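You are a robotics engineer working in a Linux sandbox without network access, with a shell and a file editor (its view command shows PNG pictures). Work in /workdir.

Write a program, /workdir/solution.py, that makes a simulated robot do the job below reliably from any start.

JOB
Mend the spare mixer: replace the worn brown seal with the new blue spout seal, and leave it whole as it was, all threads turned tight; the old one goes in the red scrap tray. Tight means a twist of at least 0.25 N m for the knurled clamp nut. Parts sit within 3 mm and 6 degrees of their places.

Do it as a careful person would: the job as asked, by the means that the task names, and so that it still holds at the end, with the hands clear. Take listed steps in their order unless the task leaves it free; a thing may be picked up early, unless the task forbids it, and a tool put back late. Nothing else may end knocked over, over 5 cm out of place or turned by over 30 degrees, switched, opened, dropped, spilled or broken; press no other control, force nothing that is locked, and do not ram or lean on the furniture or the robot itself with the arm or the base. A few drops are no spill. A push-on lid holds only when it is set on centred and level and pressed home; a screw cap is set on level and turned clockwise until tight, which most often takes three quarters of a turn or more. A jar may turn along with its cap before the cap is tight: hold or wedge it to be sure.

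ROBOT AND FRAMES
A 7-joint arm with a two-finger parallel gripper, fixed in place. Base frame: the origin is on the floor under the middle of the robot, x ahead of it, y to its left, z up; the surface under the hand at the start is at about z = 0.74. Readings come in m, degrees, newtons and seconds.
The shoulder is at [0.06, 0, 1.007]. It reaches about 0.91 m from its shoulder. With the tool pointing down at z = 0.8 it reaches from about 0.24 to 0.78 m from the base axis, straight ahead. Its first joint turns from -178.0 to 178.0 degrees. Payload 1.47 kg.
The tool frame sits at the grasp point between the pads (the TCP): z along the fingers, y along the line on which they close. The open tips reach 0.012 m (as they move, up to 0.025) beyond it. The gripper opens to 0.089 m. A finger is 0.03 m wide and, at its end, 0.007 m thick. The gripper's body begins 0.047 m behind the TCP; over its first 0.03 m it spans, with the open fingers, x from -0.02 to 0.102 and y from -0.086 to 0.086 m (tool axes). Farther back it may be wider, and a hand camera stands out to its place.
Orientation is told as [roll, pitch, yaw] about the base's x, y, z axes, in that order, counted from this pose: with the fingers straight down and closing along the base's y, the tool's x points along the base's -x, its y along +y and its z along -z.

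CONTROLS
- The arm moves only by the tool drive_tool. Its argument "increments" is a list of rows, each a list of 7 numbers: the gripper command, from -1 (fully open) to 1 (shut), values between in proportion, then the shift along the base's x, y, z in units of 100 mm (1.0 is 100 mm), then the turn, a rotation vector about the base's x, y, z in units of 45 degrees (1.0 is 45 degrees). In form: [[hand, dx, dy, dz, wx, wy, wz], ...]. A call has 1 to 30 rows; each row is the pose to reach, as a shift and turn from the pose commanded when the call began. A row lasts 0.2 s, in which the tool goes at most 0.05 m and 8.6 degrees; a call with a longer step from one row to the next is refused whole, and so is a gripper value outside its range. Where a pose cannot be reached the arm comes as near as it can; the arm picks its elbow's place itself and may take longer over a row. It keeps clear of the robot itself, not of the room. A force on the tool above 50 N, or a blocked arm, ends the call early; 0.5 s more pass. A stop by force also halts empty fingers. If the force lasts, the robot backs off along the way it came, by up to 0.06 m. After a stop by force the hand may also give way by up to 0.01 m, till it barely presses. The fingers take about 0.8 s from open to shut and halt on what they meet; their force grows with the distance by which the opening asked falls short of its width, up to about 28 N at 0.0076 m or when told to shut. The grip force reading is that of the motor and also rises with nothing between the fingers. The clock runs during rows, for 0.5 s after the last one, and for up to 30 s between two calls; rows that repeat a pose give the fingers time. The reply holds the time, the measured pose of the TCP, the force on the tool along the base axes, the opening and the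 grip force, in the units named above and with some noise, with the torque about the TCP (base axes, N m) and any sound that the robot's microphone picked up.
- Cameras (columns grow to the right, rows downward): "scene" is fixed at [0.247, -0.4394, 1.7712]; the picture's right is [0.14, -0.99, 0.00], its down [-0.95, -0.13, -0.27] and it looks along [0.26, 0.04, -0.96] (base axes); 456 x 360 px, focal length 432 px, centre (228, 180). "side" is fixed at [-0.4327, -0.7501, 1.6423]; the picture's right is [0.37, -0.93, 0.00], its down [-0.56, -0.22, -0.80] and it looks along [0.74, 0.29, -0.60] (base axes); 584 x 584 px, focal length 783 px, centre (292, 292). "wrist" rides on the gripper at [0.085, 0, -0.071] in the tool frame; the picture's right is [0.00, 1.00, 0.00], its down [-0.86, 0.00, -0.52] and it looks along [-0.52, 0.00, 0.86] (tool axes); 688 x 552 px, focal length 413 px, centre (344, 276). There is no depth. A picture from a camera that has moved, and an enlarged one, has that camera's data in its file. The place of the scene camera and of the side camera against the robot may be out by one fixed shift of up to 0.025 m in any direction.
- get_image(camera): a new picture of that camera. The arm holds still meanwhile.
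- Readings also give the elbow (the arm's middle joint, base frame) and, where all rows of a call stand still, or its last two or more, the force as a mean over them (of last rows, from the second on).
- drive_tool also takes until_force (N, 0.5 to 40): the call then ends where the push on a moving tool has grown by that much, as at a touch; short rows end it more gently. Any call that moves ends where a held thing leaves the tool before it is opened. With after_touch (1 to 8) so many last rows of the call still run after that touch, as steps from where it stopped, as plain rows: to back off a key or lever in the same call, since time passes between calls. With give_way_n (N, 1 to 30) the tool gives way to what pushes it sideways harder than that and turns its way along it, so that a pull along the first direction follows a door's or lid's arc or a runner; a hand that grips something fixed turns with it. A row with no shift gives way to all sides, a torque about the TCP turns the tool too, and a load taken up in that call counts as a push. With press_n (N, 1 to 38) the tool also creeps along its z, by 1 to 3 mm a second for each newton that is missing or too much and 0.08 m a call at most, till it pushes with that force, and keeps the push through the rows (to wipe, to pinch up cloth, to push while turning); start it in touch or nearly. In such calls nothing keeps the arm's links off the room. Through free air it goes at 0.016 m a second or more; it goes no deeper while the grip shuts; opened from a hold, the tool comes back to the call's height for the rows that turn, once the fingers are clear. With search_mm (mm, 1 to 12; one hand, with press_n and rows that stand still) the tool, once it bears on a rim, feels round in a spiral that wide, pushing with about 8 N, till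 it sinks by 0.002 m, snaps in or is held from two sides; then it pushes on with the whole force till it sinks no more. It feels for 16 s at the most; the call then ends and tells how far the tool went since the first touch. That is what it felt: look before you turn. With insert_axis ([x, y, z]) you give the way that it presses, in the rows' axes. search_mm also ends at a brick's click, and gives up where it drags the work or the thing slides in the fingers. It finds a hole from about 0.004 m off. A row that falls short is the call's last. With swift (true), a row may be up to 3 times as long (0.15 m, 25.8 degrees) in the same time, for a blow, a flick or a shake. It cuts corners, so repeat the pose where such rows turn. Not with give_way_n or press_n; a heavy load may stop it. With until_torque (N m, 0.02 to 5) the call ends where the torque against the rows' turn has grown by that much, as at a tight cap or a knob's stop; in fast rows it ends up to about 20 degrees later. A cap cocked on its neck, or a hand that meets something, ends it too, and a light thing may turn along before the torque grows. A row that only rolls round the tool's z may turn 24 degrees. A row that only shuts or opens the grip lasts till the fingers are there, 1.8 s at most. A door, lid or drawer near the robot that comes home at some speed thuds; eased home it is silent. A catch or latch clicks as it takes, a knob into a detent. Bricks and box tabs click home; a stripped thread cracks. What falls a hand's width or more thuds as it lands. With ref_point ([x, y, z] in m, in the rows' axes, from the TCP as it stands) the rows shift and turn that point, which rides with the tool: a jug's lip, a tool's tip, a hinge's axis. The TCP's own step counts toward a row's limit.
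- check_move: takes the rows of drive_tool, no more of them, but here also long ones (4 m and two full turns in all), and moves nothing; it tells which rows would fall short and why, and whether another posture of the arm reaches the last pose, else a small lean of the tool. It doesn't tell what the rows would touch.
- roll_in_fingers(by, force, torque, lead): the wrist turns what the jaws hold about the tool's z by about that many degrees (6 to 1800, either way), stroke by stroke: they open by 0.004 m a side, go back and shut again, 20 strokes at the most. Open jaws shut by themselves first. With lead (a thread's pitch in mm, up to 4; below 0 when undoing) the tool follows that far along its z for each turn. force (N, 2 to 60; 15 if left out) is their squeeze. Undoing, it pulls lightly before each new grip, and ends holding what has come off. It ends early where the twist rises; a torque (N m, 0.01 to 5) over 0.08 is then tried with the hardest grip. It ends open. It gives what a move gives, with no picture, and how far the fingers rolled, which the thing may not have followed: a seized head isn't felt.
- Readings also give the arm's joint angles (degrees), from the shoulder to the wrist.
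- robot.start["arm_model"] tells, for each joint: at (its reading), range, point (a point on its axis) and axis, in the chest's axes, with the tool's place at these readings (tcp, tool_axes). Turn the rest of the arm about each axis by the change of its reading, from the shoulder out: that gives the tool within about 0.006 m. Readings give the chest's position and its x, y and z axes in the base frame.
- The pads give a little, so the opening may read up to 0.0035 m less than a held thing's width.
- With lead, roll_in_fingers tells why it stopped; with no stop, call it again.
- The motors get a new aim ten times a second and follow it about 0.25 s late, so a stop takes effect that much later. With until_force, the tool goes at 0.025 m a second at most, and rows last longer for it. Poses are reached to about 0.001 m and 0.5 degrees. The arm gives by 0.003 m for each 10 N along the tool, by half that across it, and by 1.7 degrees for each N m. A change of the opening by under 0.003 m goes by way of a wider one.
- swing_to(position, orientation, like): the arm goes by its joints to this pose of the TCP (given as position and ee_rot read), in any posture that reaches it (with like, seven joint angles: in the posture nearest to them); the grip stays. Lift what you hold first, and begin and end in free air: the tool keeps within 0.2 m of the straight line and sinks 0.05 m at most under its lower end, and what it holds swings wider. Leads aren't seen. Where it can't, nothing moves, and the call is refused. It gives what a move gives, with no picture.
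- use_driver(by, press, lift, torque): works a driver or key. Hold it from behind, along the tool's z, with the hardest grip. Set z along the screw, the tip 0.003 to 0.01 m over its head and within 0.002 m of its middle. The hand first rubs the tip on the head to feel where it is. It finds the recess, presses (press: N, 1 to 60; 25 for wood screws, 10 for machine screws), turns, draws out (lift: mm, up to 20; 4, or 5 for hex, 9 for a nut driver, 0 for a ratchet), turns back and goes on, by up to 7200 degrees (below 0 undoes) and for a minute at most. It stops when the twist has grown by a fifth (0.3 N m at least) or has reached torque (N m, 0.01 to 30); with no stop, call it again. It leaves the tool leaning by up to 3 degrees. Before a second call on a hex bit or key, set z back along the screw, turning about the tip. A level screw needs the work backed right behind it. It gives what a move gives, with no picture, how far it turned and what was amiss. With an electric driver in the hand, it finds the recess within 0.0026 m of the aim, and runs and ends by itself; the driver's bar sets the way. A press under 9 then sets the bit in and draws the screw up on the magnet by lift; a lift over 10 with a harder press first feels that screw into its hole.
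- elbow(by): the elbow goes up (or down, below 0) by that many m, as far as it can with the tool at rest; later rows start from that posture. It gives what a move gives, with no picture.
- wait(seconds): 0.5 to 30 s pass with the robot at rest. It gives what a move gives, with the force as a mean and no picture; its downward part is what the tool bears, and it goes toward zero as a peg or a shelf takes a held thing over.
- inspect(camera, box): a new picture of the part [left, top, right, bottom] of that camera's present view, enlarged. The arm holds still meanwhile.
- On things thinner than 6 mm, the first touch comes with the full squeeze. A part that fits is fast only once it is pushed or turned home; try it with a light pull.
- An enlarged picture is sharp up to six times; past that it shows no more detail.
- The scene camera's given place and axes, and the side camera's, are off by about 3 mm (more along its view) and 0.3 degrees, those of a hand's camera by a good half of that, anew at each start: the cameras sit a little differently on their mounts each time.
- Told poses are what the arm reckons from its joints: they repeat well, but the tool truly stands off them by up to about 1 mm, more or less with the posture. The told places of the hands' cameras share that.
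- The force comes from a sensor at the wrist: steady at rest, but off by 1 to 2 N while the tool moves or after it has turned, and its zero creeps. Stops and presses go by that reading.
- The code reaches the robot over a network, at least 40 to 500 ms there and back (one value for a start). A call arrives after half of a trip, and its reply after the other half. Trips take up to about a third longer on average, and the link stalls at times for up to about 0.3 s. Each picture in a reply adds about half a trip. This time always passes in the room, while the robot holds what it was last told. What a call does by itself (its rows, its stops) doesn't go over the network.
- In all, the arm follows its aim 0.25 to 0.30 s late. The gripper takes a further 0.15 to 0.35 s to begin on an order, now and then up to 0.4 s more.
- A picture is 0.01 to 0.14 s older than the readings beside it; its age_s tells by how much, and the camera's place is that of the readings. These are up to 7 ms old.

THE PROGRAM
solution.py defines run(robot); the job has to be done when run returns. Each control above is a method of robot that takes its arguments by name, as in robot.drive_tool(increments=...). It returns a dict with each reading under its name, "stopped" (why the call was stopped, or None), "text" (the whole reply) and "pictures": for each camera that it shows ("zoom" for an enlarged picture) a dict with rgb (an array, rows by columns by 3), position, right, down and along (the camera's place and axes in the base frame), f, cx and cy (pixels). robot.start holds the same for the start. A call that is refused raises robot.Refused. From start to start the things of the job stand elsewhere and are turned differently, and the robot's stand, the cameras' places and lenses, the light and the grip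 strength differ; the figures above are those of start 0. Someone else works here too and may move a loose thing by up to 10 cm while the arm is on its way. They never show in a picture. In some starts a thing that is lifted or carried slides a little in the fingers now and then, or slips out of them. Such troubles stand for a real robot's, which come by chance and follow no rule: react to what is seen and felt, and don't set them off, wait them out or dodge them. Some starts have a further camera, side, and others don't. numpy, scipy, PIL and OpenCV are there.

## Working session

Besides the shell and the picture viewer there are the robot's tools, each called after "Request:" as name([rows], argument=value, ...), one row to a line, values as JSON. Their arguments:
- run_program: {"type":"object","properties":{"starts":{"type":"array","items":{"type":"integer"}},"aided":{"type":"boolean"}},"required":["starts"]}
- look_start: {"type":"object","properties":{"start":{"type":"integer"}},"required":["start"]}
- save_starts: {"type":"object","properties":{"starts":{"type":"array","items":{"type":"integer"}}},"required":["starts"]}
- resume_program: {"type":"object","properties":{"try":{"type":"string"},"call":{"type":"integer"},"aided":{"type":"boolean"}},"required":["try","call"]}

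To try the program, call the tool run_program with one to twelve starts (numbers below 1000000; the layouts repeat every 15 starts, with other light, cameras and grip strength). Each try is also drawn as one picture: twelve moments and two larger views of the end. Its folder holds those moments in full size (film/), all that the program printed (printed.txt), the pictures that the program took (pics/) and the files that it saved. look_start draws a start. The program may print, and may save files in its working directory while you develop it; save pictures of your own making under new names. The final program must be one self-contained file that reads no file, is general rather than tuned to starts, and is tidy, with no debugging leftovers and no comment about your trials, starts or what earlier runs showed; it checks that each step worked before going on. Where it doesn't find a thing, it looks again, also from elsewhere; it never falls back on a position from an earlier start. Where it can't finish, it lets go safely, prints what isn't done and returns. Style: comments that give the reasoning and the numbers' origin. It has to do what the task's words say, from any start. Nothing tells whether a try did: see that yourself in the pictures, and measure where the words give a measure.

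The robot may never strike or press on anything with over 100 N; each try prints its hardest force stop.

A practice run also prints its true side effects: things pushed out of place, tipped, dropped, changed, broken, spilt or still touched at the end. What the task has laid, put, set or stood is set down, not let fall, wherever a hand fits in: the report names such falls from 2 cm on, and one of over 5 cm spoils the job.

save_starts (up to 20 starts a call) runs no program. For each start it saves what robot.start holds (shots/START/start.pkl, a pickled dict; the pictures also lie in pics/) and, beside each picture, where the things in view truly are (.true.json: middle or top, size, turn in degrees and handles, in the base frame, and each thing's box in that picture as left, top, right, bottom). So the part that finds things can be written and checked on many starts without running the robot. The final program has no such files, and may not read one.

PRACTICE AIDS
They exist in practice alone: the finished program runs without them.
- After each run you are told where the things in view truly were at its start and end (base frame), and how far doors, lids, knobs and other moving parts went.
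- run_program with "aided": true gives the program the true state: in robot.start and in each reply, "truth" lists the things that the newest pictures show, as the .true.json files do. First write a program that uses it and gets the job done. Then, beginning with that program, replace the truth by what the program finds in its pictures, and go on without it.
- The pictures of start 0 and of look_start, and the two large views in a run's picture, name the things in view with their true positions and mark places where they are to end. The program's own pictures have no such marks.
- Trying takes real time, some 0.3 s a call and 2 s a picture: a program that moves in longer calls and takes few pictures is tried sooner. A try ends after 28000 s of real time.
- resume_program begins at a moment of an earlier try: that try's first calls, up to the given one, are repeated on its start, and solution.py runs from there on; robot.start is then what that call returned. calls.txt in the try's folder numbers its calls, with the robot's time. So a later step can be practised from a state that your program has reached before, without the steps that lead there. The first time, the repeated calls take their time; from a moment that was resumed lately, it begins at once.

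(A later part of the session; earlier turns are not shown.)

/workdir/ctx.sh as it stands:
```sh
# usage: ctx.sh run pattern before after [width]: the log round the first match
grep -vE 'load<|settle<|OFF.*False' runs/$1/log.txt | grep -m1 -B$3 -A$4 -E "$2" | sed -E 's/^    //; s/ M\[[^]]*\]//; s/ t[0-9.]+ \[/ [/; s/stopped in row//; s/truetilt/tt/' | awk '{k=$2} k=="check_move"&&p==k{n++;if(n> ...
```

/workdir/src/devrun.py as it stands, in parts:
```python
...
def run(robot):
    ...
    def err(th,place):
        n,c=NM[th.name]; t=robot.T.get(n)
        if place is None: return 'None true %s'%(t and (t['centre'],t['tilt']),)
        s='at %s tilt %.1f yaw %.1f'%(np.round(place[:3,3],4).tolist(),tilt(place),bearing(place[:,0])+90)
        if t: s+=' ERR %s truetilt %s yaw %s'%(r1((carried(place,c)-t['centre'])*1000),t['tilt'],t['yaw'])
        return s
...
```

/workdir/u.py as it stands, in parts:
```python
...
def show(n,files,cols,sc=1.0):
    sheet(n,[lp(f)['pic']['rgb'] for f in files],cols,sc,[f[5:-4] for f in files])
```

```bash
cd /workdir; sh ctx.sh 037_start1 'DROP clamp' 1 50 210
```

```text
104 feel<drop [0.2984,0.5217,0.8568] [0.1,0.0,-44.8] F[-0.3,0.0,-1.1] g0.0472/23.0 J[28,24,100,-14,54,-61] 
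DROP clamp nut [ 0.112 -0.04   0.09 ]
105 grip<drop [0.2984,0.5218,0.8572] [0.1,0.0,-45.2] F[-0.61,-0.34,0.03] g0.0536/0.0 J[28,24,100,-14,54,-60] 
106 recover<drop [0.2984,0.5217,0.8571] [0.1,0.0,-45.2] F[-0.52,-0.33,0.47] g0.0536/0.0 J[28,24,100,-14,54,-60] 
107 grip<recover<drop [0.2983,0.5217,0.8571] [0.1,0.0,-45.2] F[-0.46,-0.21,0.22] g0.0637/0.0 J[28,24,100,-14,54,-60] 
108 recover<drop [0.2985,0.5219,0.8875] [0.1,0.1,-45.2] F[-0.2,0.1,0.0] g0.0637/0.1 J[26,24,98,-12,58,-61] 
109 recover<drop [0.2985,0.5218,0.9803] [0.1,0.1,-45.3] F[0.0,-0.4,0.0] g0.0637/0.1 J[21,26,89,-10,71,-63] 
===== clamp nut park
110 arrive<go<go_to_look [0.2482,0.6289,0.98] [0.2,-0.1,135.0] F[-0.25,-0.4,0.8] g0.0889/0.0 J[41,0,57,0,83,118] 
111 arrive<go<go_to_look [0.2482,0.6288,0.98] [0.2,-0.1,135.0] F[-0.2,-0.28,0.68] g0.0889/0.0 J[41,0,57,0,83,118] 
113 get_image find-clamp
SEARCH clamp nut None true ([0.298, 0.522, 0.751], 0) all  sc 0.60
114 arrive<go<go_to_look [0.1284,0.3951,1.0851] [0.0,31.0,-100.0] F[0.16,0.02,0.68] g0.0889/0.2 J[-39,6,143,6,45,-5] 
116 get_image find-clamp
SEARCH clamp nut at [0.3011, 0.5236, 0.7372] tilt 1.6 yaw 90.0 ERR [3.3 1.4 -2.1] tt 0 yaw 143.0 all 2:0.74 5:0.59 179:0.50 8:0.47 27:0.43 sc 0.74
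117 arrive<go<go_to_look [0.2869,0.4908,0.8946] [0.0,30.8,-114.8] F[0.37,0.05,0.55] g0.0889/0.1 J[6,3,137,-2,6,1] 
119 get_image find-clamp
SEARCH clamp nut at [0.2977, 0.5226, 0.7378] tilt 2.3 yaw 90.0 ERR [0.1 0.5 -1.5] tt 0 yaw 143.0 all 2:0.70 1:0.59 18:0.58 174:0.46 173:0.41 sc 0.70
120 arrive<go<go_to_look [0.3111,0.4877,0.9253] [-0.1,0.2,110.4] F[-0.13,-0.22,0.47] g0.0889/0.1 J[18,-14,102,4,61,129] 
122 inspect lookaslant-clamp
LOOK_ASLANT clamp nut at [0.2981, 0.5218, 0.7372] tilt 0.4 yaw 90.0 ERR [0.1 -0.1 -2.1] tt 0 yaw 143.0 best 0.66 sc 0.65
123 arrive<go<reach_for [0.326,0.5518,0.9137] [0.1,-0.1,-44.9] F[0.5,0.0,0.6] g0.0367/0.0 J[31,14,84,-8,66,-66] 
124 arrive<go<reach_for [0.3259,0.5517,0.9134] [0.1,-0.1,-45.0] F[0.11,-0.13,-0.01] g0.0367/0.0 J[31,14,84,-8,66,-66] 
126 feel<reach_for<swivel_spout [0.326,0.552,0.8957] [0.4,-0.1,-45.0] F[0.0,0.6,0.8] g0.0367/0.0 J[32,14,86,-9,63,-65] [' 9: touch']
  ! swivel_spout scores []
PRINT clamp nut: the fingers met something on the way down
127 recover [0.3255,0.5514,0.896] [0.3,-0.1,-45.0] F[-0.01,0.18,0.41] g0.0367/0.1 J[32,14,87,-9,63,-65] 
128 grip<recover [0.3255,0.5514,0.8959] [0.3,-0.1,-45.0] F[0.04,0.09,0.32] g0.0367/0.2 J[32,14,87,-9,63,-65] 
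129 recover [0.3253,0.5511,0.9261] [-0.1,-0.1,-45.1] F[-0.2,0.1,0.0] g0.0367/0.0 J[30,15,83,-8,68,-66] 
130 recover [0.3255,0.5516,0.9799] [-0.1,-0.1,-45.0] F[-0.2,0.1,-0.2] g0.0367/0.0 J[29,16,76,-8,76,-66] 
131 arrive<go<go_to_look [0.2479,0.6288,0.9806] [-0.2,-0.1,135.0] F[-0.17,-0.09,0.55] g0.0889/0.0 J[41,-9,57,6,82,116] 
132 arrive<go<go_to_look [0.2479,0.6288,0.9806] [-0.2,-0.1,135.0] F[-0.15,-0.01,0.64] g0.0889/0.1 J[41,-9,57,6,82,116] 
134 get_image find-clamp
SEARCH clamp nut None true ([0.298, 0.522, 0.751], 0) all  sc 0.61
135 arrive<go<go_to_look [0.1288,0.3955,1.0849] [-0.2,30.9,-99.9] F[0.19,0.39,0.83] g0.0889/0.1 J[-39,-1,143,-1,44,1] 
137 get_image find-clamp
SEARCH clamp nut at [0.3014, 0.524, 0.7368] tilt 1.5 yaw 90.0 ERR [3.5 1.7 -2.5] tt 0 yaw 143.0 all 1:0.73 5:0.58 179:0.49 8:0.44 21:0.43 sc 0.73
138 arrive<go<go_to_look [0.2869,0.4909,0.8952] [0.1,30.8,-114.5] F[0.6,0.73,0.32] g0.0889/0.0 J[6,-6,137,3,7,-3] 
140 get_image find-clamp
SEARCH clamp nut at [0.2981, 0.5229, 0.7377] tilt 1.9 yaw 90.0 ERR [0.4 0.7 -1.6] tt 0 yaw 143.0 all 2:0.71 17:0.58 1:0.57 18:0.53 176:0.44 sc 0.71
141 arrive<go<go_to_look [0.3118,0.4878,0.9248] [0.2,-0.1,110.4] F[-0.03,0.14,0.35] g0.0889/0.0 J[19,-28,102,10,62,125] 
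143 inspect lookaslant-clamp
LOOK_ASLANT clamp nut at [0.2978, 0.522, 0.737] tilt 0.5 yaw 90.0 ERR [-0.2 0.1 -2.3] tt 0 yaw 143.0 best 0.66 sc 0.65
144 arrive<go<reach_for [0.3258,0.5516,0.9137] [0.1,0.2,-44.9] F[0.1,0.5,0.2] g0.0367/0.0 J[30,4,85,-2,65,-70] 
145 arrive<go<reach_for [0.3257,0.5515,0.9135] [0.1,0.2,-45.0] F[0.13,0.15,0.23] g0.0367/0.1 J[30,4,85,-2,65,-70] 
147 feel<reach_for<swivel_spout [0.326,0.5524,0.8957] [0.1,0.2,-45.0] F[-0.6,0.2,0.9] g0.0367/0.0 J[31,4,86,-2,63,-70] [' 9: touch']
  ! swivel_spout scores []
PRINT clamp nut: the fingers met something on the way down
148 recover [0.3261,0.551,0.8958] [0.1,0.2,-45.0] F[-0.59,0.52,0.87] g0.0367/0.3 J[31,4,86,-2,62,-70] 
149 grip<recover [0.3261,0.551,0.8958] [0.1,0.2,-45.0] F[-0.28,0.24,0.92] g0.0367/0.1 J[31,4,86,-2,62,-70] 
150 recover [0.3255,0.5512,0.9263] [0.1,0.2,-45.0] F[0.0,-0.1,-0.2] g0.0367/0.0 J[30,4,84,-2,67,-70] 
151 recover [0.3257,0.551,0.9793] [0.0,0.2,-45.0] F[-0.2,-0.1,-0.4] g0.0367/0.3 J[28,5,77,-2,75,-70] 
```

```bash
cd /workdir && sh ctx.sh 037_start8 'PRINT handle: it slipped' 10 60 210
```

```text
23 get_image 
24 arrive<go<go_to_look [0.3972,-0.1228,1.0849] [-0.1,31.0,159.7] F[-0.33,0.06,-0.65] g0.0888/0.1 J[-48,-1,148,-1,49,1] 
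26 get_image surveybench
===== handle drop
27 arrive<go<reach_for [0.6291,-0.2478,0.9631] [0.0,-0.1,-135.0] F[-0.04,-0.52,-0.25] g0.056/0.1 J[31,-4,76,2,74,-70] 
29 feel<reach_for<pick [0.6291,-0.248,0.9212] [-0.1,-0.1,-135.0] F[0.1,-0.1,-0.2] g0.056/0.0 J[32,-3,81,2,68,-70] 
30 reach_for<pick [0.629,-0.248,0.921] [0.0,-0.1,-135.0] F[0.21,-0.12,-0.06] g0.056/0.0 J[32,-3,81,2,67,-70] 
31 grip<close_on<pick [0.6289,-0.2479,0.9211] [-0.1,-0.1,-135.0] F[-0.02,0.09,0.1] g0.04/21.3 J[32,-3,81,2,68,-70] 
32 lift<pick [0.6289,-0.2476,0.9471] [0.0,0.0,-135.0] F[-0.1,0.2,-1.1] g0.04/21.6 J[31,-3,78,2,71,-70] ['heard: pop']
33 arrive<go<drop [0.5015,-0.3238,0.9167] [0.0,0.1,-134.9] F[-0.17,-0.33,-0.31] g0.0308/0.0 J[17,-7,103,3,59,-83] ['heard: thud',' 9: the held thing left the tool; the commanded pose is now the measured one']
PRINT handle: it slipped out of the fingers
35 recover [0.5016,-0.3238,0.9168] [0.0,0.1,-134.9] F[0.08,0.05,0.06] g0.0308/0.0 J[17,-7,103,2,59,-83] 
36 grip<recover [0.5016,-0.3238,0.9168] [0.0,0.1,-134.9] F[0.1,0.14,0.06] g0.056/0.0 J[17,-7,103,2,59,-83] 
37 recover [0.5012,-0.3233,0.9469] [0.1,0.1,-134.9] F[0.2,0.0,0.1] g0.056/0.1 J[16,-7,101,2,64,-83] 
38 recover [0.5013,-0.324,0.9803] [0.1,0.1,-134.9] F[-0.2,0.1,-0.4] g0.056/0.1 J[14,-7,97,2,69,-83] 
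39 arrive<go<go_to_look [0.6288,-0.2476,0.9799] [0.0,-0.2,45.0] F[0.22,0.35,0.11] g0.0888/0.1 J[33,-26,73,14,77,104] 
40 arrive<go<go_to_look [0.6287,-0.2476,0.98] [0.0,-0.2,45.0] F[0.07,0.32,0.21] g0.0888/0.0 J[32,-26,73,14,77,104] 
42 get_image find-handle
SEARCH handle at [0.6167, -0.261, 0.9113] tilt 21.9 yaw -46.7 ERR [-34.3 -122.3 157.8] tt 0 yaw 112.0 all 22:0.50 34:0.49 1:0.48 34:0.45 33:0.42 sc 0.67
43 arrive<go<go_to_look [0.6073,-0.2691,1.0102] [0.1,0.0,-135.3] F[-0.06,0.21,0.04] g0.0888/0.1 J[28,1,73,0,80,-71] 
45 inspect lookaslant-handle
LOOK_ASLANT handle None true ([0.624, -0.164, 0.757], 0) best 0.00 sc 0.26
46 arrive<go<go_to_look [0.6078,-0.2691,1.01] [0.0,-0.1,156.6] F[0.08,0.11,-0.04] g0.0888/0.0 J[28,-9,72,4,80,-5] 
48 inspect lookaslant-handle
LOOK_ASLANT handle None true ([0.624, -0.164, 0.757], 0) best 0.00 sc 0.13
49 arrive<go<go_to_look [0.3971,-0.1225,1.0846] [0.0,30.9,159.7] F[-0.58,0.71,-0.7] g0.0888/0.1 J[-48,-3,148,-4,49,4] 
51 get_image find-handle
SEARCH handle at [0.5906, -0.1754, 0.7641] tilt 172.8 yaw 108.6 ERR [-0.2 -1.6 -6.5] tt 0 yaw 112.0 all 173:0.43 4:0.41 7:0.39 2:0.35 80:0.29 sc 0.43
52 arrive<go<go_to_look [0.5651,-0.163,0.8947] [-0.2,31.0,162.2] F[0.23,0.34,-0.75] g0.0888/0.1 J[4,-5,140,3,6,-3] 
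54 get_image find-handle
SEARCH handle at [0.5942, -0.177, 0.7378] tilt 0.8 yaw 112.6 ERR [0.4 -0.3 -1.8] tt 0 yaw 112.0 all 1:0.64 11:0.57 168:0.55 7:0.44 176:0.41 sc 0.64
55 arrive<go<go_to_look [0.5838,-0.1401,0.8955] [0.0,-0.1,-62.9] F[0.27,0.25,0.33] g0.0888/0.0 J[18,11,106,-4,56,-129] 
57 inspect lookaslant-handle
LOOK_ASLANT handle at [0.5932, -0.1771, 0.7396] tilt 2.0 yaw 114.0 ERR [-0.7 -0.3 0.1] tt 0 yaw 112.0 best 0.62 sc 0.60
  ! choose_hold scores []
PRINT handle: the hand cannot get at it
58 recover [0.5838,-0.1401,0.8954] [0.0,-0.1,-62.9] F[0.26,0.25,0.43] g0.0888/0.0 J[18,11,106,-4,56,-129] 
59 grip<recover [0.5838,-0.1401,0.8954] [0.0,-0.1,-62.9] F[0.16,0.29,0.47] g0.0888/0.1 J[18,11,106,-4,56,-129] 
60 recover [0.5831,-0.1402,0.9255] [0.0,-0.1,-62.9] F[0.4,0.3,0.3] g0.0888/0.1 J[16,11,104,-4,60,-130] 
61 recover [0.5834,-0.1401,0.9805] [0.0,-0.1,-62.9] F[0.2,0.6,0.1] g0.0888/0.0 J[14,12,98,-3,69,-130] 
62 untangle [0.5833,-0.1398,1.0595] [0.0,-0.1,-62.9] F[0.1,0.2,0.0] g0.0888/0.0 J[13,12,86,-3,81,-130] 
63 swing<untangle [0.4946,-0.1162,1.0998] [0.0,0.1,164.8] F[-0.1,0.0,0.2] g0.0888/0.1 J[-5,6,101,1,84,0] 
64 arrive<go<go_to_look [0.6293,-0.2479,0.9801] [-0.2,-0.1,45.0] F[0.19,0.37,0.53] g0.0888/0.0 J[31,-11,74,6,76,108] 
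66 get_image find-handle
SEARCH handle at [0.6167, -0.2608, 0.911] tilt 21.8 yaw -47.6 ERR [-34.4 -121.9 157.5] tt 0 yaw 112.0 all 22:0.51 34:0.50 2:0.47 36:0.46 33:0.42 sc 0.68
67 arrive<go<go_to_look [0.6078,-0.2694,1.0102] [0.1,0.1,-135.1] F[-0.01,0.12,0.43] g0.0888/0.0 J[28,14,72,-6,80,-67] 
69 inspect lookaslant-handle
LOOK_ASLANT handle None true ([0.624, -0.164, 0.757], 0) best 0.00 sc 0.34
70 arrive<go<go_to_look [0.6075,-0.2696,1.0099] [0.0,0.0,156.5] F[0.01,-0.14,0.27] g0.0888/0.0 J[28,6,72,-3,80,-1] 
72 inspect lookaslant-handle
LOOK_ASLANT handle None true ([0.624, -0.164, 0.757], 0) best 0.00 sc 0.19
73 arrive<go<go_to_look [0.3973,-0.123,1.0843] [-0.1,31.0,159.8] F[-0.41,0.63,-0.03] g0.0888/0.1 J[-49,5,148,6,49,-5] 
75 get_image find-handle
SEARCH handle at [0.5883, -0.1748, 0.7398] tilt 4.5 yaw 110.5 ERR [-3.6 0.2 -2.2] tt 0 yaw 112.0 all 5:0.41 173:0.41 165:0.41 3:0.41 9:0.38 sc 0.41
76 arrive<go<go_to_look [0.5624,-0.1622,0.8946] [-0.2,30.8,162.0] F[0.26,0.33,-0.16] g0.0888/0.0 J[4,10,140,-2,6,1] 
78 get_image find-handle
SEARCH handle at [0.5942, -0.1772, 0.7383] tilt 1.0 yaw 112.8 ERR [0.3 -0.6 -1.1] tt 0 yaw 112.0 all 1:0.64 11:0.57 168:0.57 6:0.44 169:0.38 sc 0.67
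79 arrive<go<go_to_look [0.5842,-0.1413,0.8948] [0.0,0.0,-62.9] F[0.22,0.29,0.55] g0.0888/0.1 J[20,29,106,-12,57,-124] 
81 inspect lookaslant-handle
LOOK_ASLANT handle at [0.5928, -0.1767, 0.7398] tilt 2.5 yaw 114.1 ERR [-0.9 0.1 0.0] tt 0 yaw 112.0 best 0.62 sc 0.61
82 check_move 'every row is in reach'
CHOOSE_HOLD handle plain False w 0.04 tool [0.0 -0.0 -65.9] miss 0 sc 0.00
83 arrive<go<reach_for [0.5891,-0.1691,0.8059] [-0.1,0.1,-66.0] F[0.38,-0.14,0.19] g0.056/0.0 J[31,26,107,-18,47,-120] 
85 feel<reach_for<pick [0.5906,-0.169,0.7839] [0.3,-0.2,-65.9] F[0.7,0.3,0.8] g0.056/0.5 J[33,25,107,-19,44,-119] [' 11: touch']
PRINT handle: the fingers met something on the way down
86 recover [0.5896,-0.1689,0.7838] [-0.1,0.1,-65.9] F[0.28,0.05,0.59] g0.056/0.7 J[33,25,107,-19,44,-119] 
87 grip<recover [0.5896,-0.1689,0.7838] [-0.1,0.1,-65.9] F[0.18,-0.09,0.36] g0.056/0.2 J[33,25,107,-19,44,-119] 
88 recover [0.5892,-0.1685,0.8141] [0.0,0.1,-65.9] F[0.0,0.1,0.1] g0.056/0.1 J[30,26,107,-17,48,-120] 
89 recover [0.5891,-0.1682,0.9795] [0.0,0.1,-65.8] F[0.3,0.5,-0.7] g0.056/0.1 J[18,30,94,-9,70,-126] 
90 arrive<go<go_to_look [0.6228,-0.2336,0.9801] [0.0,0.0,88.8] F[0.1,0.0,0.0] g0.0888/0.0 J[28,0,78,0,75,69] 
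91 arrive<go<go_to_look [0.6293,-0.2477,0.9795] [0.2,-0.1,44.9] F[0.09,0.41,-0.21] g0.0888/0.0 J[31,-8,73,4,76,109] 
```

```bash
cd /workdir && grep -n -A16 'def straighten_spout' sol_v4.py; grep -n -B1 -A10 'def seen_on_seat' sol_v4.py; cat u.py; ls runs/037_start8/ | head -60
```

```text
1440:    def straighten_spout(self):
1441-        """The nut drags the spout round a little. Closing the fingers on its tube swivels it back; since that could
1442-        ease the nut, its twist is tried again."""
1443-        spout, nut = self.spout, self.nut
1444-        if abs(bearing(self.seen_on_seat(spout)[:, 0])) > 1.2:                 # 1.5 mm at the spout's middle
1445-            self.reach_for(spout.hold, pose(carried(spout.place, [0.11, 0, 0.057]), self.heading), 0.04)
1446-            self.arm.grip(self.width - SQUEEZE)
1447-            self.arm.grip(self.width + PLAY)
1448-            self.reach_for(nut.hold, self.facing(nut, nut.place, nut.hold.tool), 0.055)
1449-            self.tighten()
1450-
1451-    # ------------------------------------------------------------ the old seal
1452-
1453-    def scrap(self, part):
1454-        self.find(self.tray)
1455-        self.set_down(lambda lying, *_: frame(at_height(self.tray.place[:3, 3], TABLE + 0.004)) @ lying)
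1456-        part.lost_at = self.tray.middle()          # until it has been seen in the tray
1423-
1424:    def seen_on_seat(self, part):
1425-        """How the part sits, counted from its seat. The camera rides over the lever or the tube's end."""
1426-        self.over_mixer(0.22, 180 * (not part.round), 0.075 * (part is self.spout))
1427-        seat = self.on_axis(part.seat)
1428-        free = freedom([1, 1, 3], [2, 2, 3 * (not part.round)])
1429-        place, score = fit(self.look(), part.shape, seat, free, cover=self.built(part))
1430-        if score < SEEN:
1431-            raise Trouble(f"the {part.name} is not to be seen on its seat")
1432-        return np.linalg.inv(seat) @ place
1433-
1434-    def check_seat(self, part):
import json,numpy as np,cv2
from PIL import Image
def load(p):
    c=json.load(open(p.replace('.png','.json'))); c={k:(np.array(v,float) if isinstance(v,list) else v) for k,v in c.items()}
    c['rgb']=np.array(Image.open(p).convert('RGB')); return c
def proj(c,P):
    v=np.asarray(P)-c['position']; z=v@c['along']
    return np.stack([c['cx']+c['f']*(v@c['right'])/z,c['cy']+c['f']*(v@c['down'])/z],-1)
def rect(c,o,ex,ey,xr,yr,res,grid=0.01,gain=1.5):
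    xs=np.arange(xr[0],xr[1],res); ys=np.arange(yr[1],yr[0],-res)
    X,Y=np.meshgrid(xs,ys); P=np.array(o)+X[...,None]*np.array(ex)+Y[...,None]*np.array(ey)
    uv=(proj(c,P)-0.5).astype(np.float32)
    im=cv2.remap(c['rgb'],uv[...,0],uv[...,1],cv2.INTER_CUBIC)
    im=np.clip(im*gain,0,255).astype(np.uint8)
    if grid:
        ov=im.copy()
        for x in np.arange(np.ceil(xr[0]/grid)*grid,xr[1],grid):
            i=int(round((x-xr[0])/res)); cv2.line(ov,(i,0),(i,len(ys)),(0,255,0),1); cv2.putText(im,'%d'%round(x*1000),(i+1,10),0,0.35,(255,255,0))
        for y in np.arange(np.ceil(yr[0]/grid)*grid,yr[1],grid):
            i=int(round((yr[1]-y)/res)); cv2.line(ov,(0,i),(len(xs),i),(0,255,0),1); cv2.putText(im,'%d'%round(y*1000),(0,i-1),0,0.35,(255,255,0))
        im=cv2.addWeighted(im,0.8,ov,0.2,0)
    return im
def save(n,im): Image.fromarray(im).save('pics/'+n)
import pickle,glob
def lp(f):
    d=pickle.load(open(f,'rb')); p=d['pic']; p['rgb']=cv2.imdecode(p['rgb'],1)
    for k in('position','right','down','along'): p[k]=np.array(p[k],float)
    d['file']=f; return d
def sheet(n,ims,cols,sc=1.0,labels=None):
    ims=[cv2.resize(m,None,fx=sc,fy=sc,interpolation=cv2.INTER_AREA if sc<1 else cv2.INTER_CUBIC) if sc!=1 else m.copy() for m in ims]
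    h=max(m.shape[0] for m in ims); w=max(m.shape[1] for m in ims)
    W=np.zeros((h*((len(ims)+cols-1)//cols),w*cols,3),np.uint8)
    for i,m in enumerate(ims):
        if m.ndim==2: m=np.dstack([m]*3)
        m=np.ascontiguousarray(m)
        if labels: cv2.putText(m,labels[i],(3,12),0,0.4,(255,255,0))
        W[h*(i//cols):h*(i//cols)+m.shape[0],w*(i%cols):w*(i%cols)+m.shape[1]]=m
    save(n,W)
def show(n,files,cols,sc=1.0):
    sheet(n,[lp(f)['pic']['rgb'] for f in files],cols,sc,[f[5:-4] for f in files])
calls.txt
film
film.png
log.txt
p004_findmixer.pkl
p007_surveymixer.pkl
p011_surveymixer.pkl
p014_.pkl
p017_.pkl
p020_.pkl
p023_.pkl
p026_surveybench.pkl
p042_find-handle.pkl
p045_lookaslant-handle.pkl
p048_lookaslant-handle.pkl
p051_find-handle.pkl
p054_find-handle.pkl
p057_lookaslant-handle.pkl
p066_find-handle.pkl
p069_lookaslant-handle.pkl
p072_lookaslant-handle.pkl
p075_find-handle.pkl
p078_find-handle.pkl
p081_lookaslant-handle.pkl
p093_find-handle.pkl
p096_lookaslant-handle.pkl
p099_lookaslant-handle.pkl
p102_find-handle.pkl
p105_find-handle.pkl
p108_lookaslant-handle.pkl
p120_find-handle.pkl
p123_lookaslant-handle.pkl
p126_lookaslant-handle.pkl
p129_find-handle.pkl
p132_find-handle.pkl
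p135_lookaslant-handle.pkl
p139_lookaslant-handle.pkl
p152_find-handle.pkl
p155_lookaslant-handle.pkl
p158_lookaslant-handle.pkl
p161_find-handle.pkl
p164_find-handle.pkl
p167_lookaslant-handle.pkl
p171_lookaslant-handle.pkl
p184_find-handle.pkl
p187_lookaslant-handle.pkl
p190_lookaslant-handle.pkl
p193_find-handle.pkl
p196_find-handle.pkl
p199_lookaslant-handle.pkl
p203_lookaslant-handle.pkl
p216_find-handle.pkl
p219_lookaslant-handle.pkl
p222_lookaslant-handle.pkl
p225_find-handle.pkl
p228_find-handle.pkl
p231_lookaslant-handle.pkl
p243_find-handle.pkl
p246_lookaslant-handle.pkl
p249_lookaslant-handle.pkl
```

```bash
cd /workdir && grep -E 'feel<reach_for|CHOOSE_HOLD|LOOK_ASLANT handle at|PRINT' runs/037_start8/log.txt | sed -E 's/^    //; s/ M\[[^]]*\]//; s/ t[0-9.]+ \[/ [/; s/stopped in row//; s/truetilt/tt/' | cut -c1-170 | head -40; sed -n '/^def round_/,$p' src/20_shapes.py | tail -60
```

```text
29 feel<reach_for<pick [0.6291,-0.248,0.9212] [-0.1,-0.1,-135.0] F[0.1,-0.1,-0.2] g0.056/0.0 J[32,-3,81,2,68,-70] 
PRINT handle: it slipped out of the fingers
LOOK_ASLANT handle at [0.5932, -0.1771, 0.7396] tilt 2.0 yaw 114.0 ERR [-0.7 -0.3 0.1] tt 0 yaw 112.0 best 0.62 sc 0.60
PRINT handle: the hand cannot get at it
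LOOK_ASLANT handle at [0.5928, -0.1767, 0.7398] tilt 2.5 yaw 114.1 ERR [-0.9 0.1 0.0] tt 0 yaw 112.0 best 0.62 sc 0.61
CHOOSE_HOLD handle plain False w 0.04 tool [0.0 -0.0 -65.9] miss 0 sc 0.00
85 feel<reach_for<pick [0.5906,-0.169,0.7839] [0.3,-0.2,-65.9] F[0.7,0.3,0.8] g0.056/0.5 J[33,25,107,-19,44,-119] [' 11: touch']
PRINT handle: the fingers met something on the way down
LOOK_ASLANT handle at [0.6236, -0.2551, 0.8858] tilt 6.0 yaw -43.7 ERR [-17.2 -109.5 146.4] tt 0 yaw 112.0 best 0.38 sc 0.37
LOOK_ASLANT handle at [0.5853, -0.1798, 0.7396] tilt 3.1 yaw 113.1 ERR [-1.1 0.2 -0.2] tt 0 yaw 112.0 best 0.60 sc 0.59
CHOOSE_HOLD handle plain False w 0.04 tool [0.0 -10.0 -51.9] miss 0 sc 0.00
112 feel<reach_for<pick [0.5879,-0.1826,0.7793] [-0.1,-10.0,-51.8] F[-0.3,0.1,1.0] g0.056/0.0 J[31,26,114,-35,34,-121] [' 12: touch']
PRINT handle: the fingers met something on the way down
LOOK_ASLANT handle at [0.622, -0.2524, 0.8871] tilt 4.8 yaw -45.9 ERR [-10.9 -104.6 146.3] tt 0 yaw 113.0 best 0.37 sc 0.37
LOOK_ASLANT handle at [0.5789, -0.1844, 0.7395] tilt 3.1 yaw 113.5 ERR [-0.5 -0.2 -0.3] tt 0 yaw 113.0 best 0.58 sc 0.55
LOOK_ASLANT handle at [0.5799, -0.1848, 0.7394] tilt 0.3 yaw 112.4 ERR [0.4 -0.1 -0.7] tt 0 yaw 113.0 best 0.68 sc 0.70
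CHOOSE_HOLD handle plain False w 0.04 tool [0.0 -0.0 -52.6] miss 0 sc 0.00
144 feel<reach_for<pick [0.5744,-0.1778,0.7787] [0.1,-0.1,-52.7] F[-0.5,0.0,1.0] g0.056/0.5 J[34,34,110,-27,44,-128] [' 12: touch']
PRINT handle: the fingers met something on the way down
LOOK_ASLANT handle at [0.5735, -0.1901, 0.7375] tilt 3.0 yaw 114.6 ERR [-0.1 -1.1 -2.7] tt 0 yaw 114.0 best 0.56 sc 0.53
LOOK_ASLANT handle at [0.574, -0.1894, 0.7393] tilt 0.4 yaw 114.2 ERR [0.1 0.2 -0.9] tt 0 yaw 114.0 best 0.67 sc 0.69
CHOOSE_HOLD handle plain False w 0.04 tool [0.0 -0.0 -50.8] miss 0 sc 0.00
176 feel<reach_for<pick [0.5691,-0.1821,0.7833] [0.1,0.0,-50.8] F[0.1,0.5,0.5] g0.056/0.3 J[36,40,110,-32,46,-128] [' 10: touch']
PRINT handle: the fingers met something on the way down
LOOK_ASLANT handle at [0.5681, -0.1951, 0.7392] tilt 2.7 yaw 119.1 ERR [-0.8 0.2 -0.5] tt 0 yaw 117.0 best 0.58 sc 0.54
LOOK_ASLANT handle at [0.5687, -0.1952, 0.7391] tilt 0.3 yaw 116.9 ERR [0.2 -0.2 -1.0] tt 0 yaw 117.0 best 0.67 sc 0.68
CHOOSE_HOLD handle plain False w 0.04 tool [0.0 -10.0 -48.1] miss 0 sc 0.00
208 feel<reach_for<pick [0.5713,-0.198,0.779] [0.2,-9.8,-48.0] F[-0.6,-0.1,1.3] g0.056/0.2 J[36,45,116,-50,38,-118] [' 12: touch']
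PRINT handle: the fingers met something on the way down
LOOK_ASLANT handle at [0.5639, -0.2016, 0.7393] tilt 2.2 yaw 121.2 ERR [-0.8 -0.2 -0.3] tt 0 yaw 120.0 best 0.62 sc 0.60
CHOOSE_HOLD handle plain False w 0.04 tool [0.0 -10.0 -43.8] miss 0 sc 0.00
235 feel<reach_for<pick [0.5668,-0.2052,0.7789] [0.0,-10.2,-44.0] F[-0.4,-0.2,2.1] g0.056/0.5 J[41,53,116,-58,42,-118] [' 12: touch']
PRINT handle: the fingers met something on the way down
LOOK_ASLANT handle at [0.5602, -0.2095, 0.7395] tilt 1.6 yaw 124.4 ERR [-1.5 0.7 0.0] tt 0 yaw 123.0 best 0.58 sc 0.55
LOOK_ASLANT handle at [0.5609, -0.2101, 0.7404] tilt 0.2 yaw 123.9 ERR [-0.7 0.3 0.5] tt 0 yaw 123.0 best 0.73 sc 0.78
PRINT handle: the hand cannot get at it
LOOK_ASLANT handle at [0.5602, -0.2091, 0.7403] tilt 2.7 yaw 124.9 ERR [-1.5 1.0 0.8] tt 0 yaw 123.0 best 0.58 sc 0.57
PRINT handle: the hand cannot get at it
LOOK_ASLANT handle at [0.6233, -0.2548, 0.8915] tilt 12.9 yaw -43.1 ERR [8.6 -87.6 144.6] tt 0 yaw 123.0 best 0.38 sc 0.38
LOOK_ASLANT handle at [0.5605, -0.2092, 0.7398] tilt 2.1 yaw 124.6 ERR [-1.2 1.0 0.3] tt 0 yaw 123.0 best 0.61 sc 0.60
```

```bash
cd /workdir && python3 -c "
from u import *
d='runs/037_start8/'
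show('s8.png',[d+'p078_find-handle.pkl',d+'p081_lookaslant-handle.pkl',d+'p246_find-handle.pkl',d+'p066_find-handle.pkl'],2,0.75)"; sed -n '95,137p' src/20_shapes.py
```

```text
def hidden(shape, points, eye):
    """Which points the shape hides from the eye."""
    sight = (eye - points) / np.linalg.norm(eye - points, axis=1, keepdims=True)
    return inside(shape, points[:, None] + sight[:, None] * np.geomspace(0.0007, 0.14, 46)[:, None]).any(1)


def outline(shape, place, eye):
    """The points on a shape's edges that show from `eye`, and the edges' directions there."""
    shape = placed(shape, place)
    edges = [(solid.place, solid.edges(eye)) for solid in shape]
    points = np.vstack([carried(own, e[:, :3]) for own, e in edges])
    ways = np.vstack([e[:, 3:] @ own[:3, :3].T for own, e in edges])
    shows = ~hidden(shape, points, eye)
    return points[shows], ways[shows]


def filling(shape, spacing):
    """A grid of points inside the shape."""
    grid = np.mgrid[-0.06:0.17:spacing, -0.06:0.061:spacing, 0.001:0.17:spacing].reshape(3, -1).T
    return grid[inside(shape, grid)]


# Sizes as measured on the mixer. Origin: on the axis at the part's foot; x runs toward the spout.
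SEAL = [band(25.1, 6)]
RING = [band(24.5, 5.1)]
NUT = [Lathe([(20.5, 0), (23.4, 0), (24.2, 0.8), (24.3, 22.55), (23.3, 23.55), (9.9, 23.55), (9.4, 23.05), (9.4, 12),
              (20.5, 12)], (0, 1, 4, 5))]
DOME = [Lathe([(25, 0), (27.4, 0), (27.4, 16.9), (25.35, 21.5), (15.4, 22.8), (10.5, 24.5), (10.5, 18), (25, 18)],
              (0, 5))]
HANDLE = [Lathe([(0, 0), (19, 0), (20, 1), (20, 18.8), (18.45, 20.8), (9, 23), (0, 23)], (1, 3)),
          Slab(69.4, 15.7, 5, frame([0.051, 0, 0.0267], pitch=-11.7)),
          Slab(9.4, 9.4, 0.2, frame(), 0.0008),    # the socket below and the two dots above tell which way up it is
          *[Lathe([(0, 0), (2.5, 0), (2.5, 0.2), (0, 0.2)], (2,), frame([0.0042, y, 0.024])) for y in (-0.004, 0.004)]]
SPOUT = [band(24.5, 41),
         Lathe([(0, 0), (10.5, 0), *rounded(9.8, 117)], (), frame([0.024, 0, 0.0187], pitch=74.8)),
         Lathe([(0, 0), (12, 0), (12, 9.3), (10, 9.3), *rounded(10, 25)], (1, 2), frame([0.154, 0, 0.0224], pitch=-23))]
TRAY = [Slab(110, 110, 22, frame(UP * 0.022))]
PLATE = [Slab(120, 100, 35, frame(UP * 0.035))]
POST = [Lathe([(14.15, 70), (20.2, 70), (20.2, 132.2), (19.6, 132.9), (18.6, 134), (14.15, 134)], (3, 4, 5))]
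BODY = [Lathe([(0, 35), (24.5, 35), (24.5, 70), (0, 70)])]
CARTRIDGE = [Lathe([(0, 120), (12.5, 120), (12.5, 141.6), (8.5, 141.6), (8.5, 151), (7.5, 152), (0, 152)], (2, 3, 5)),
             Slab(9, 9, 16, frame(UP * 0.168), 0.0006)]Traceback (most recent call last):
  File "<string>", line 4, in <module>
    show('s8.png',[d+'p078_find-handle.pkl',d+'p081_lookaslant-handle.pkl',d+'p246_find-handle.pkl',d+'p066_find-handle.pkl'],2,0.75)
    ~~~~^^^^^^^^^^^^^^^^^^^^^^^^^^^^^^^^^^^^^^^^^^^^^^^^^^^^^^^^^^^^^^^^^^^^^^^^^^^^^^^^^^^^^^^^^^^^^^^^^^^^^^^^^^^^^^^^^^^^^^^^^^^^^
  File "/workdir/u.py", line 40, in show
    sheet(n,[lp(f)['pic']['rgb'] for f in files],cols,sc,[f[5:-4] for f in files])
             ~~^^^
  File "/workdir/u.py", line 26, in lp
    d=pickle.load(open(f,'rb')); p=d['pic']; p['rgb']=cv2.imdecode(p['rgb'],1)
                  ~~~~^^^^^^^^
FileNotFoundError: [Errno 2] No such file or directory: 'runs/037_start8/p246_find-handle.pkl'
```

View /workdir/pics/s8.png

```text
The path /workdir/pics/s8.png does not exist. Please provide a valid path.
```

```bash
cd /workdir && python3 -c "
from u import *
d='runs/037_start8/'
show('s8.png',[d+'p078_find-handle.pkl',d+'p081_lookaslant-handle.pkl',d+'p228_find-handle.pkl',d+'p066_find-handle.pkl'],2,0.75)"
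```

```text
(no output)
```

View /workdir/pics/s8.png

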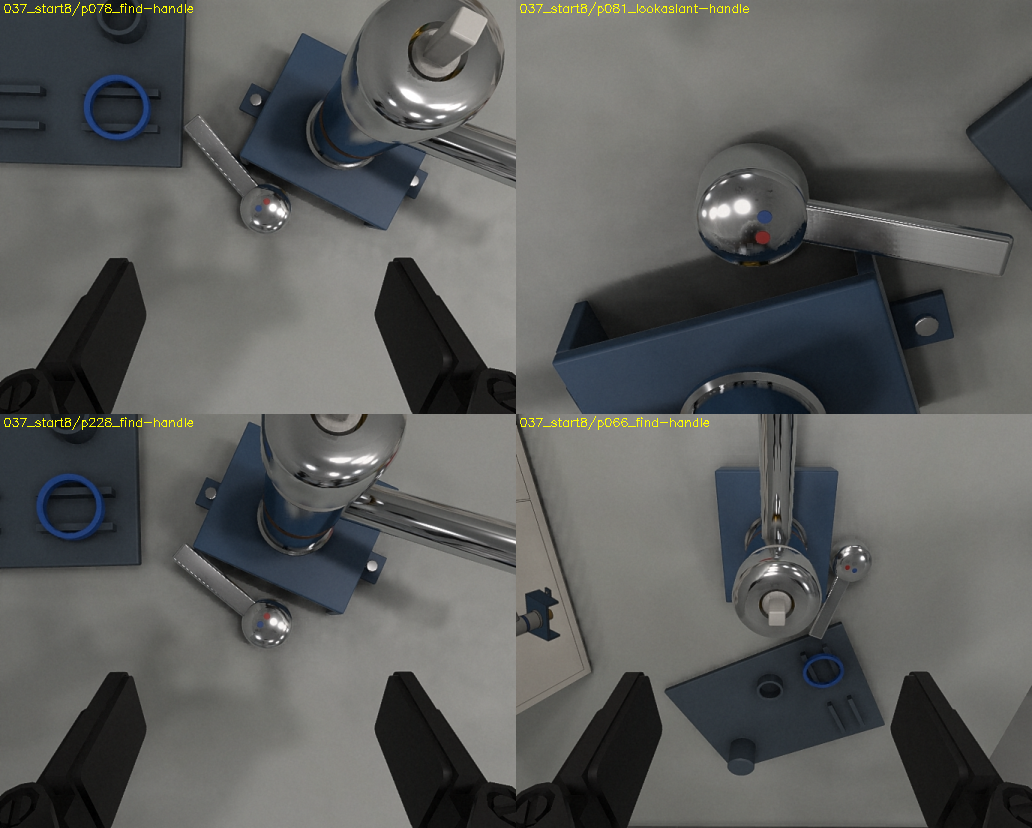

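```bash
cd /workdir && for s in 3 4 12; do grep -E 'swivel_spout' runs/037_start$s/log.txt | grep -vE 'arrive|settle|feel<reach|^[0-9]+ reach_for|!' | sed -E 's/^    //; s/ t[0-9.]+ \[/ [/; s/stopped in row//; s/ J\[[^]]*\]//' | cut -c1-230 | head -9; echo; done; ls runs/037_start12/*handle* | tail -12
```

```text
73 grip<swivel_spout<pick [0.5379,0.4107,0.8734] [0.3,0.0,-45.0] F[1.27,0.97,0.52] M[0.03,-0.03,0.02] g0.0252/1.5 
74 swivel_spout<pick [0.3487,0.495,0.8733] [0.4,-0.3,174.8] F[-1.4,2.7,0.3] M[0.05,-0.01,-0.01] g0.0252/1.1 [' 29: touch']
112 grip<swivel_spout [0.3504,0.4971,0.8734] [0.3,0.2,175.0] F[-0.09,0.02,0.06] M[0.0,-0.02,-0.01] g0.0248/0.0 
113 swivel_spout [0.4644,0.3767,0.8728] [0.0,0.1,-86.4] F[2.5,-1.0,0.4] M[0.01,-0.06,-0.01] g0.0252/1.1 [' 20: touch']
144 grip<swivel_spout [0.4666,0.3773,0.8727] [-0.1,0.0,-86.5] F[0.07,0.06,0.0] M[0.0,0.03,0.01] g0.0245/0.1 
145 swivel_spout [0.5033,0.3862,0.8734] [-0.2,0.0,-65.3] F[0.5,0.2,0.1] M[-0.02,0.04,0.01] g0.0245/0.5 [' 5: touch']
176 grip<swivel_spout [0.5048,0.3872,0.8732] [0.2,0.1,-66.0] F[0.0,-0.01,0.16] M[-0.01,-0.02,0.01] g0.0252/0.0 
177 swivel_spout [0.536,0.4087,0.8734] [-0.2,-0.3,-45.6] F[-4.4,-4.3,2.0] M[-0.08,0.03,-0.08] g0.0265/3.1 
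178 grip<swivel_spout [0.5373,0.4093,0.8734] [0.3,0.0,-45.2] F[-2.87,-2.59,1.41] M[-0.06,-0.01,0.09] g0.0209/22.6 

66 grip<swivel_spout<pick [0.3952,0.4805,0.8731] [0.1,0.0,-45.1] F[0.23,-0.2,0.25] M[0.05,-0.01,0.0] g0.0246/0.2 
67 swivel_spout<pick [0.2154,0.5187,0.8724] [0.4,-0.4,-161.4] F[0.6,-0.7,-0.4] M[0.16,0.17,0.03] g0.0246/0.0 [' 25: touch']
119 grip<swivel_spout [0.2141,0.5224,0.8733] [0.2,-0.2,-161.3] F[0.14,-2.45,1.34] M[-0.12,-0.03,0.05] g0.0257/1.9 
120 swivel_spout [0.3958,0.4794,0.8732] [-0.4,-0.2,-45.1] F[-5.4,-3.1,1.7] M[-0.29,-0.2,-0.1] g0.0261/2.5 
121 grip<swivel_spout [0.3959,0.4791,0.8733] [0.1,-0.1,-45.1] F[-5.12,-3.41,1.74] M[-0.25,-0.24,-0.07] g0.0207/23.8 
122 grip<swivel_spout [0.396,0.4789,0.873] [0.2,0.0,-45.1] F[-1.57,0.52,-0.57] M[-0.14,-0.24,-0.03] g0.0371/0.0 
467 grip<swivel_spout<pick [0.3963,0.4808,0.8733] [0.2,-0.1,-44.8] F[1.12,0.9,0.48] M[-0.05,0.0,0.02] g0.0257/1.4 
468 swivel_spout<pick [0.2112,0.5862,0.8732] [0.2,0.0,165.4] F[0.5,-1.0,0.1] M[0.17,0.2,0.02] g0.0254/0.2 
469 grip<swivel_spout<pick [0.2114,0.586,0.8732] [0.3,0.0,165.3] F[-0.31,-1.83,0.25] M[0.18,0.15,-0.05] g0.0207/27.6 

76 grip<swivel_spout<pick [0.4665,0.4808,0.8727] [0.1,-0.1,-45.1] F[0.05,-0.01,0.05] M[-0.01,0.02,0.01] g0.0248/0.1 
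77 swivel_spout<pick [0.2771,0.5587,0.873] [0.7,-0.4,178.7] F[-0.9,2.0,0.8] M[-0.14,0.01,0.03] g0.0256/0.8 [' 29: touch']
232 grip<swivel_spout [0.2776,0.5616,0.8736] [0.2,-0.2,178.5] F[-0.07,0.23,0.1] M[-0.03,-0.01,0.0] g0.0252/0.1 
233 swivel_spout [0.3924,0.4481,0.8727] [0.0,0.0,-84.9] F[1.7,-1.2,-0.5] M[0.05,-0.02,-0.03] g0.0256/0.3 [' 20: touch']
265 grip<swivel_spout [0.397,0.4485,0.8723] [-0.1,0.0,-85.4] F[-0.58,-0.06,0.18] M[-0.01,0.03,-0.01] g0.0252/0.5 
266 swivel_spout [0.4647,0.4781,0.8733] [-0.3,-0.3,-45.3] F[-5.2,-4.9,2.0] M[-0.02,0.03,-0.12] g0.0265/3.6 
267 grip<swivel_spout [0.4664,0.4792,0.8733] [0.0,-0.1,-45.2] F[-3.28,-2.99,1.75] M[0.1,-0.01,-0.08] g0.0208/23.1 
268 grip<swivel_spout [0.4656,0.4804,0.8725] [0.0,-0.1,-45.1] F[-0.01,-1.28,-0.09] M[0.05,-0.02,-0.01] g0.0372/0.1 
605 grip<swivel_spout<pick [0.4668,0.4808,0.8741] [0.2,0.0,-45.1] F[1.12,0.69,0.44] M[0.0,0.01,0.02] g0.0252/1.0 

runs/037_start12/p672_find-handle.pkl
runs/037_start12/p675_find-handle.pkl
runs/037_start12/p678_lookaslant-handle.pkl
runs/037_start12/p689_find-handle.pkl
runs/037_start12/p692_find-handle.pkl
runs/037_start12/p695_lookaslant-handle.pkl
runs/037_start12/p707_find-handle.pkl
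runs/037_start12/p710_find-handle.pkl
runs/037_start12/p713_lookaslant-handle.pkl
runs/037_start12/p725_find-handle.pkl
runs/037_start12/p729_find-handle.pkl
runs/037_start12/p732_lookaslant-handle.pkl
```

```bash
cd /workdir && sed -n '/DROP handle/,$p' runs/037_start12/log.txt | grep -E 'feel<reach_for|CHOOSE_HOLD|LOOK_ASLANT handle at' | sed -E 's/^    //; s/ M\[[^]]*\]//; s/ t[0-9.]+ \[/ [/; s/stopped in row//; s/truetilt/tt/;s/ J\[[^]]*\]//' | cut -c1-150 | head -24; python3 -c "
from u import *
d='runs/037_start12/'
show('s8.png',[d+'p675_find-handle.pkl',d+'p678_lookaslant-handle.pkl'],2,0.75)"
```

```text
LOOK_ASLANT handle at [0.4638, 0.3887, 0.7424] tilt 3.9 yaw 29.9 ERR [-0.4 1.2 -2.4] tt 3 yaw 31.0 best 0.65 sc 0.63
603 feel<reach_for<swivel_spout [0.4666,0.4809,0.8731] [0.0,0.0,-45.1] F[-0.1,0.2,0.3] g0.0367/0.1 
CHOOSE_HOLD handle plain True w 0.04 tool [0.0 -0.0 -60.1] miss 0 sc 0.00
612 feel<reach_for<pick [0.4635,0.3903,0.7717] [0.3,0.0,-60.0] F[-0.6,-0.2,1.8] g0.0565/0.2 [' 16: touch']
LOOK_ASLANT handle at [0.4638, 0.3889, 0.7421] tilt 4.0 yaw 29.9 ERR [-0.4 1.4 -2.6] tt 3 yaw 31.0 best 0.66 sc 0.65
CHOOSE_HOLD handle plain True w 0.04 tool [0.0 -0.0 -60.1] miss 0 sc 0.00
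630 feel<reach_for<pick [0.4638,0.3905,0.7724] [-0.1,0.0,-60.1] F[-0.1,-0.1,0.0] g0.0561/0.0 [' 15: touch']
LOOK_ASLANT handle at [0.4639, 0.3891, 0.7419] tilt 3.7 yaw 30.1 ERR [-0.2 1.6 -3.0] tt 3 yaw 31.0 best 0.68 sc 0.63
CHOOSE_HOLD handle plain False w 0.04 tool [0.0 -0.0 -134.9] miss 0 sc 0.00
648 feel<reach_for<pick [0.4636,0.3902,0.7888] [0.0,-0.1,-134.8] F[-0.9,0.1,2.2] g0.0561/0.1 [' 9: touch']
LOOK_ASLANT handle at [0.4641, 0.3896, 0.7418] tilt 3.8 yaw 28.4 ERR [-0.7 1.6 -3.0] tt 3 yaw 30.0 best 0.68 sc 0.66
CHOOSE_HOLD handle plain False w 0.04 tool [0.0 -0.0 133.4] miss 0 sc 0.00
665 feel<reach_for<pick [0.4646,0.3906,0.7839] [0.1,0.2,133.2] F[-0.2,-0.1,0.7] g0.0561/0.3 [' 10: touch']
LOOK_ASLANT handle at [0.4645, 0.3878, 0.7439] tilt 4.3 yaw 28.3 ERR [-0.3 1.0 -0.7] tt 3 yaw 30.0 best 0.66 sc 0.65
CHOOSE_HOLD handle plain False w 0.04 tool [0.0 -0.0 -166.7] miss 0 sc 0.00
682 feel<reach_for<pick [0.4643,0.389,0.7887] [0.1,0.1,-166.8] F[-0.1,0.1,1.8] g0.0561/0.2 [' 10: touch']
LOOK_ASLANT handle at [0.4644, 0.3886, 0.7437] tilt 4.5 yaw 27.5 ERR [-0.8 0.6 -0.8] tt 3 yaw 29.0 best 0.67 sc 0.65
CHOOSE_HOLD handle plain False w 0.04 tool [0.0 -0.0 -32.5] miss 0 sc 0.00
700 feel<reach_for<pick [0.4643,0.3897,0.7839] [-0.3,0.1,-32.3] F[-0.1,-0.1,1.1] g0.0561/0.7 [' 11: touch']
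LOOK_ASLANT handle at [0.4643, 0.3891, 0.7426] tilt 4.5 yaw 29.5 ERR [-0.1 0.7 -1.8] tt 3 yaw 31.0 best 0.66 sc 0.64
CHOOSE_HOLD handle plain False w 0.04 tool [0.0 -0.0 -0.5] miss 0 sc 0.00
718 feel<reach_for<pick [0.4642,0.3903,0.7889] [-0.1,-0.1,-0.4] F[0.1,0.4,1.4] g0.0561/0.1 [' 10: touch']
LOOK_ASLANT handle at [0.4648, 0.3897, 0.7438] tilt 4.3 yaw 25.1 ERR [-0.7 0.1 -0.8] tt 3 yaw 27.0 best 0.67 sc 0.67
CHOOSE_HOLD handle plain False w 0.04 tool [0.0 -0.0 160.1] miss 0 sc 0.00
```

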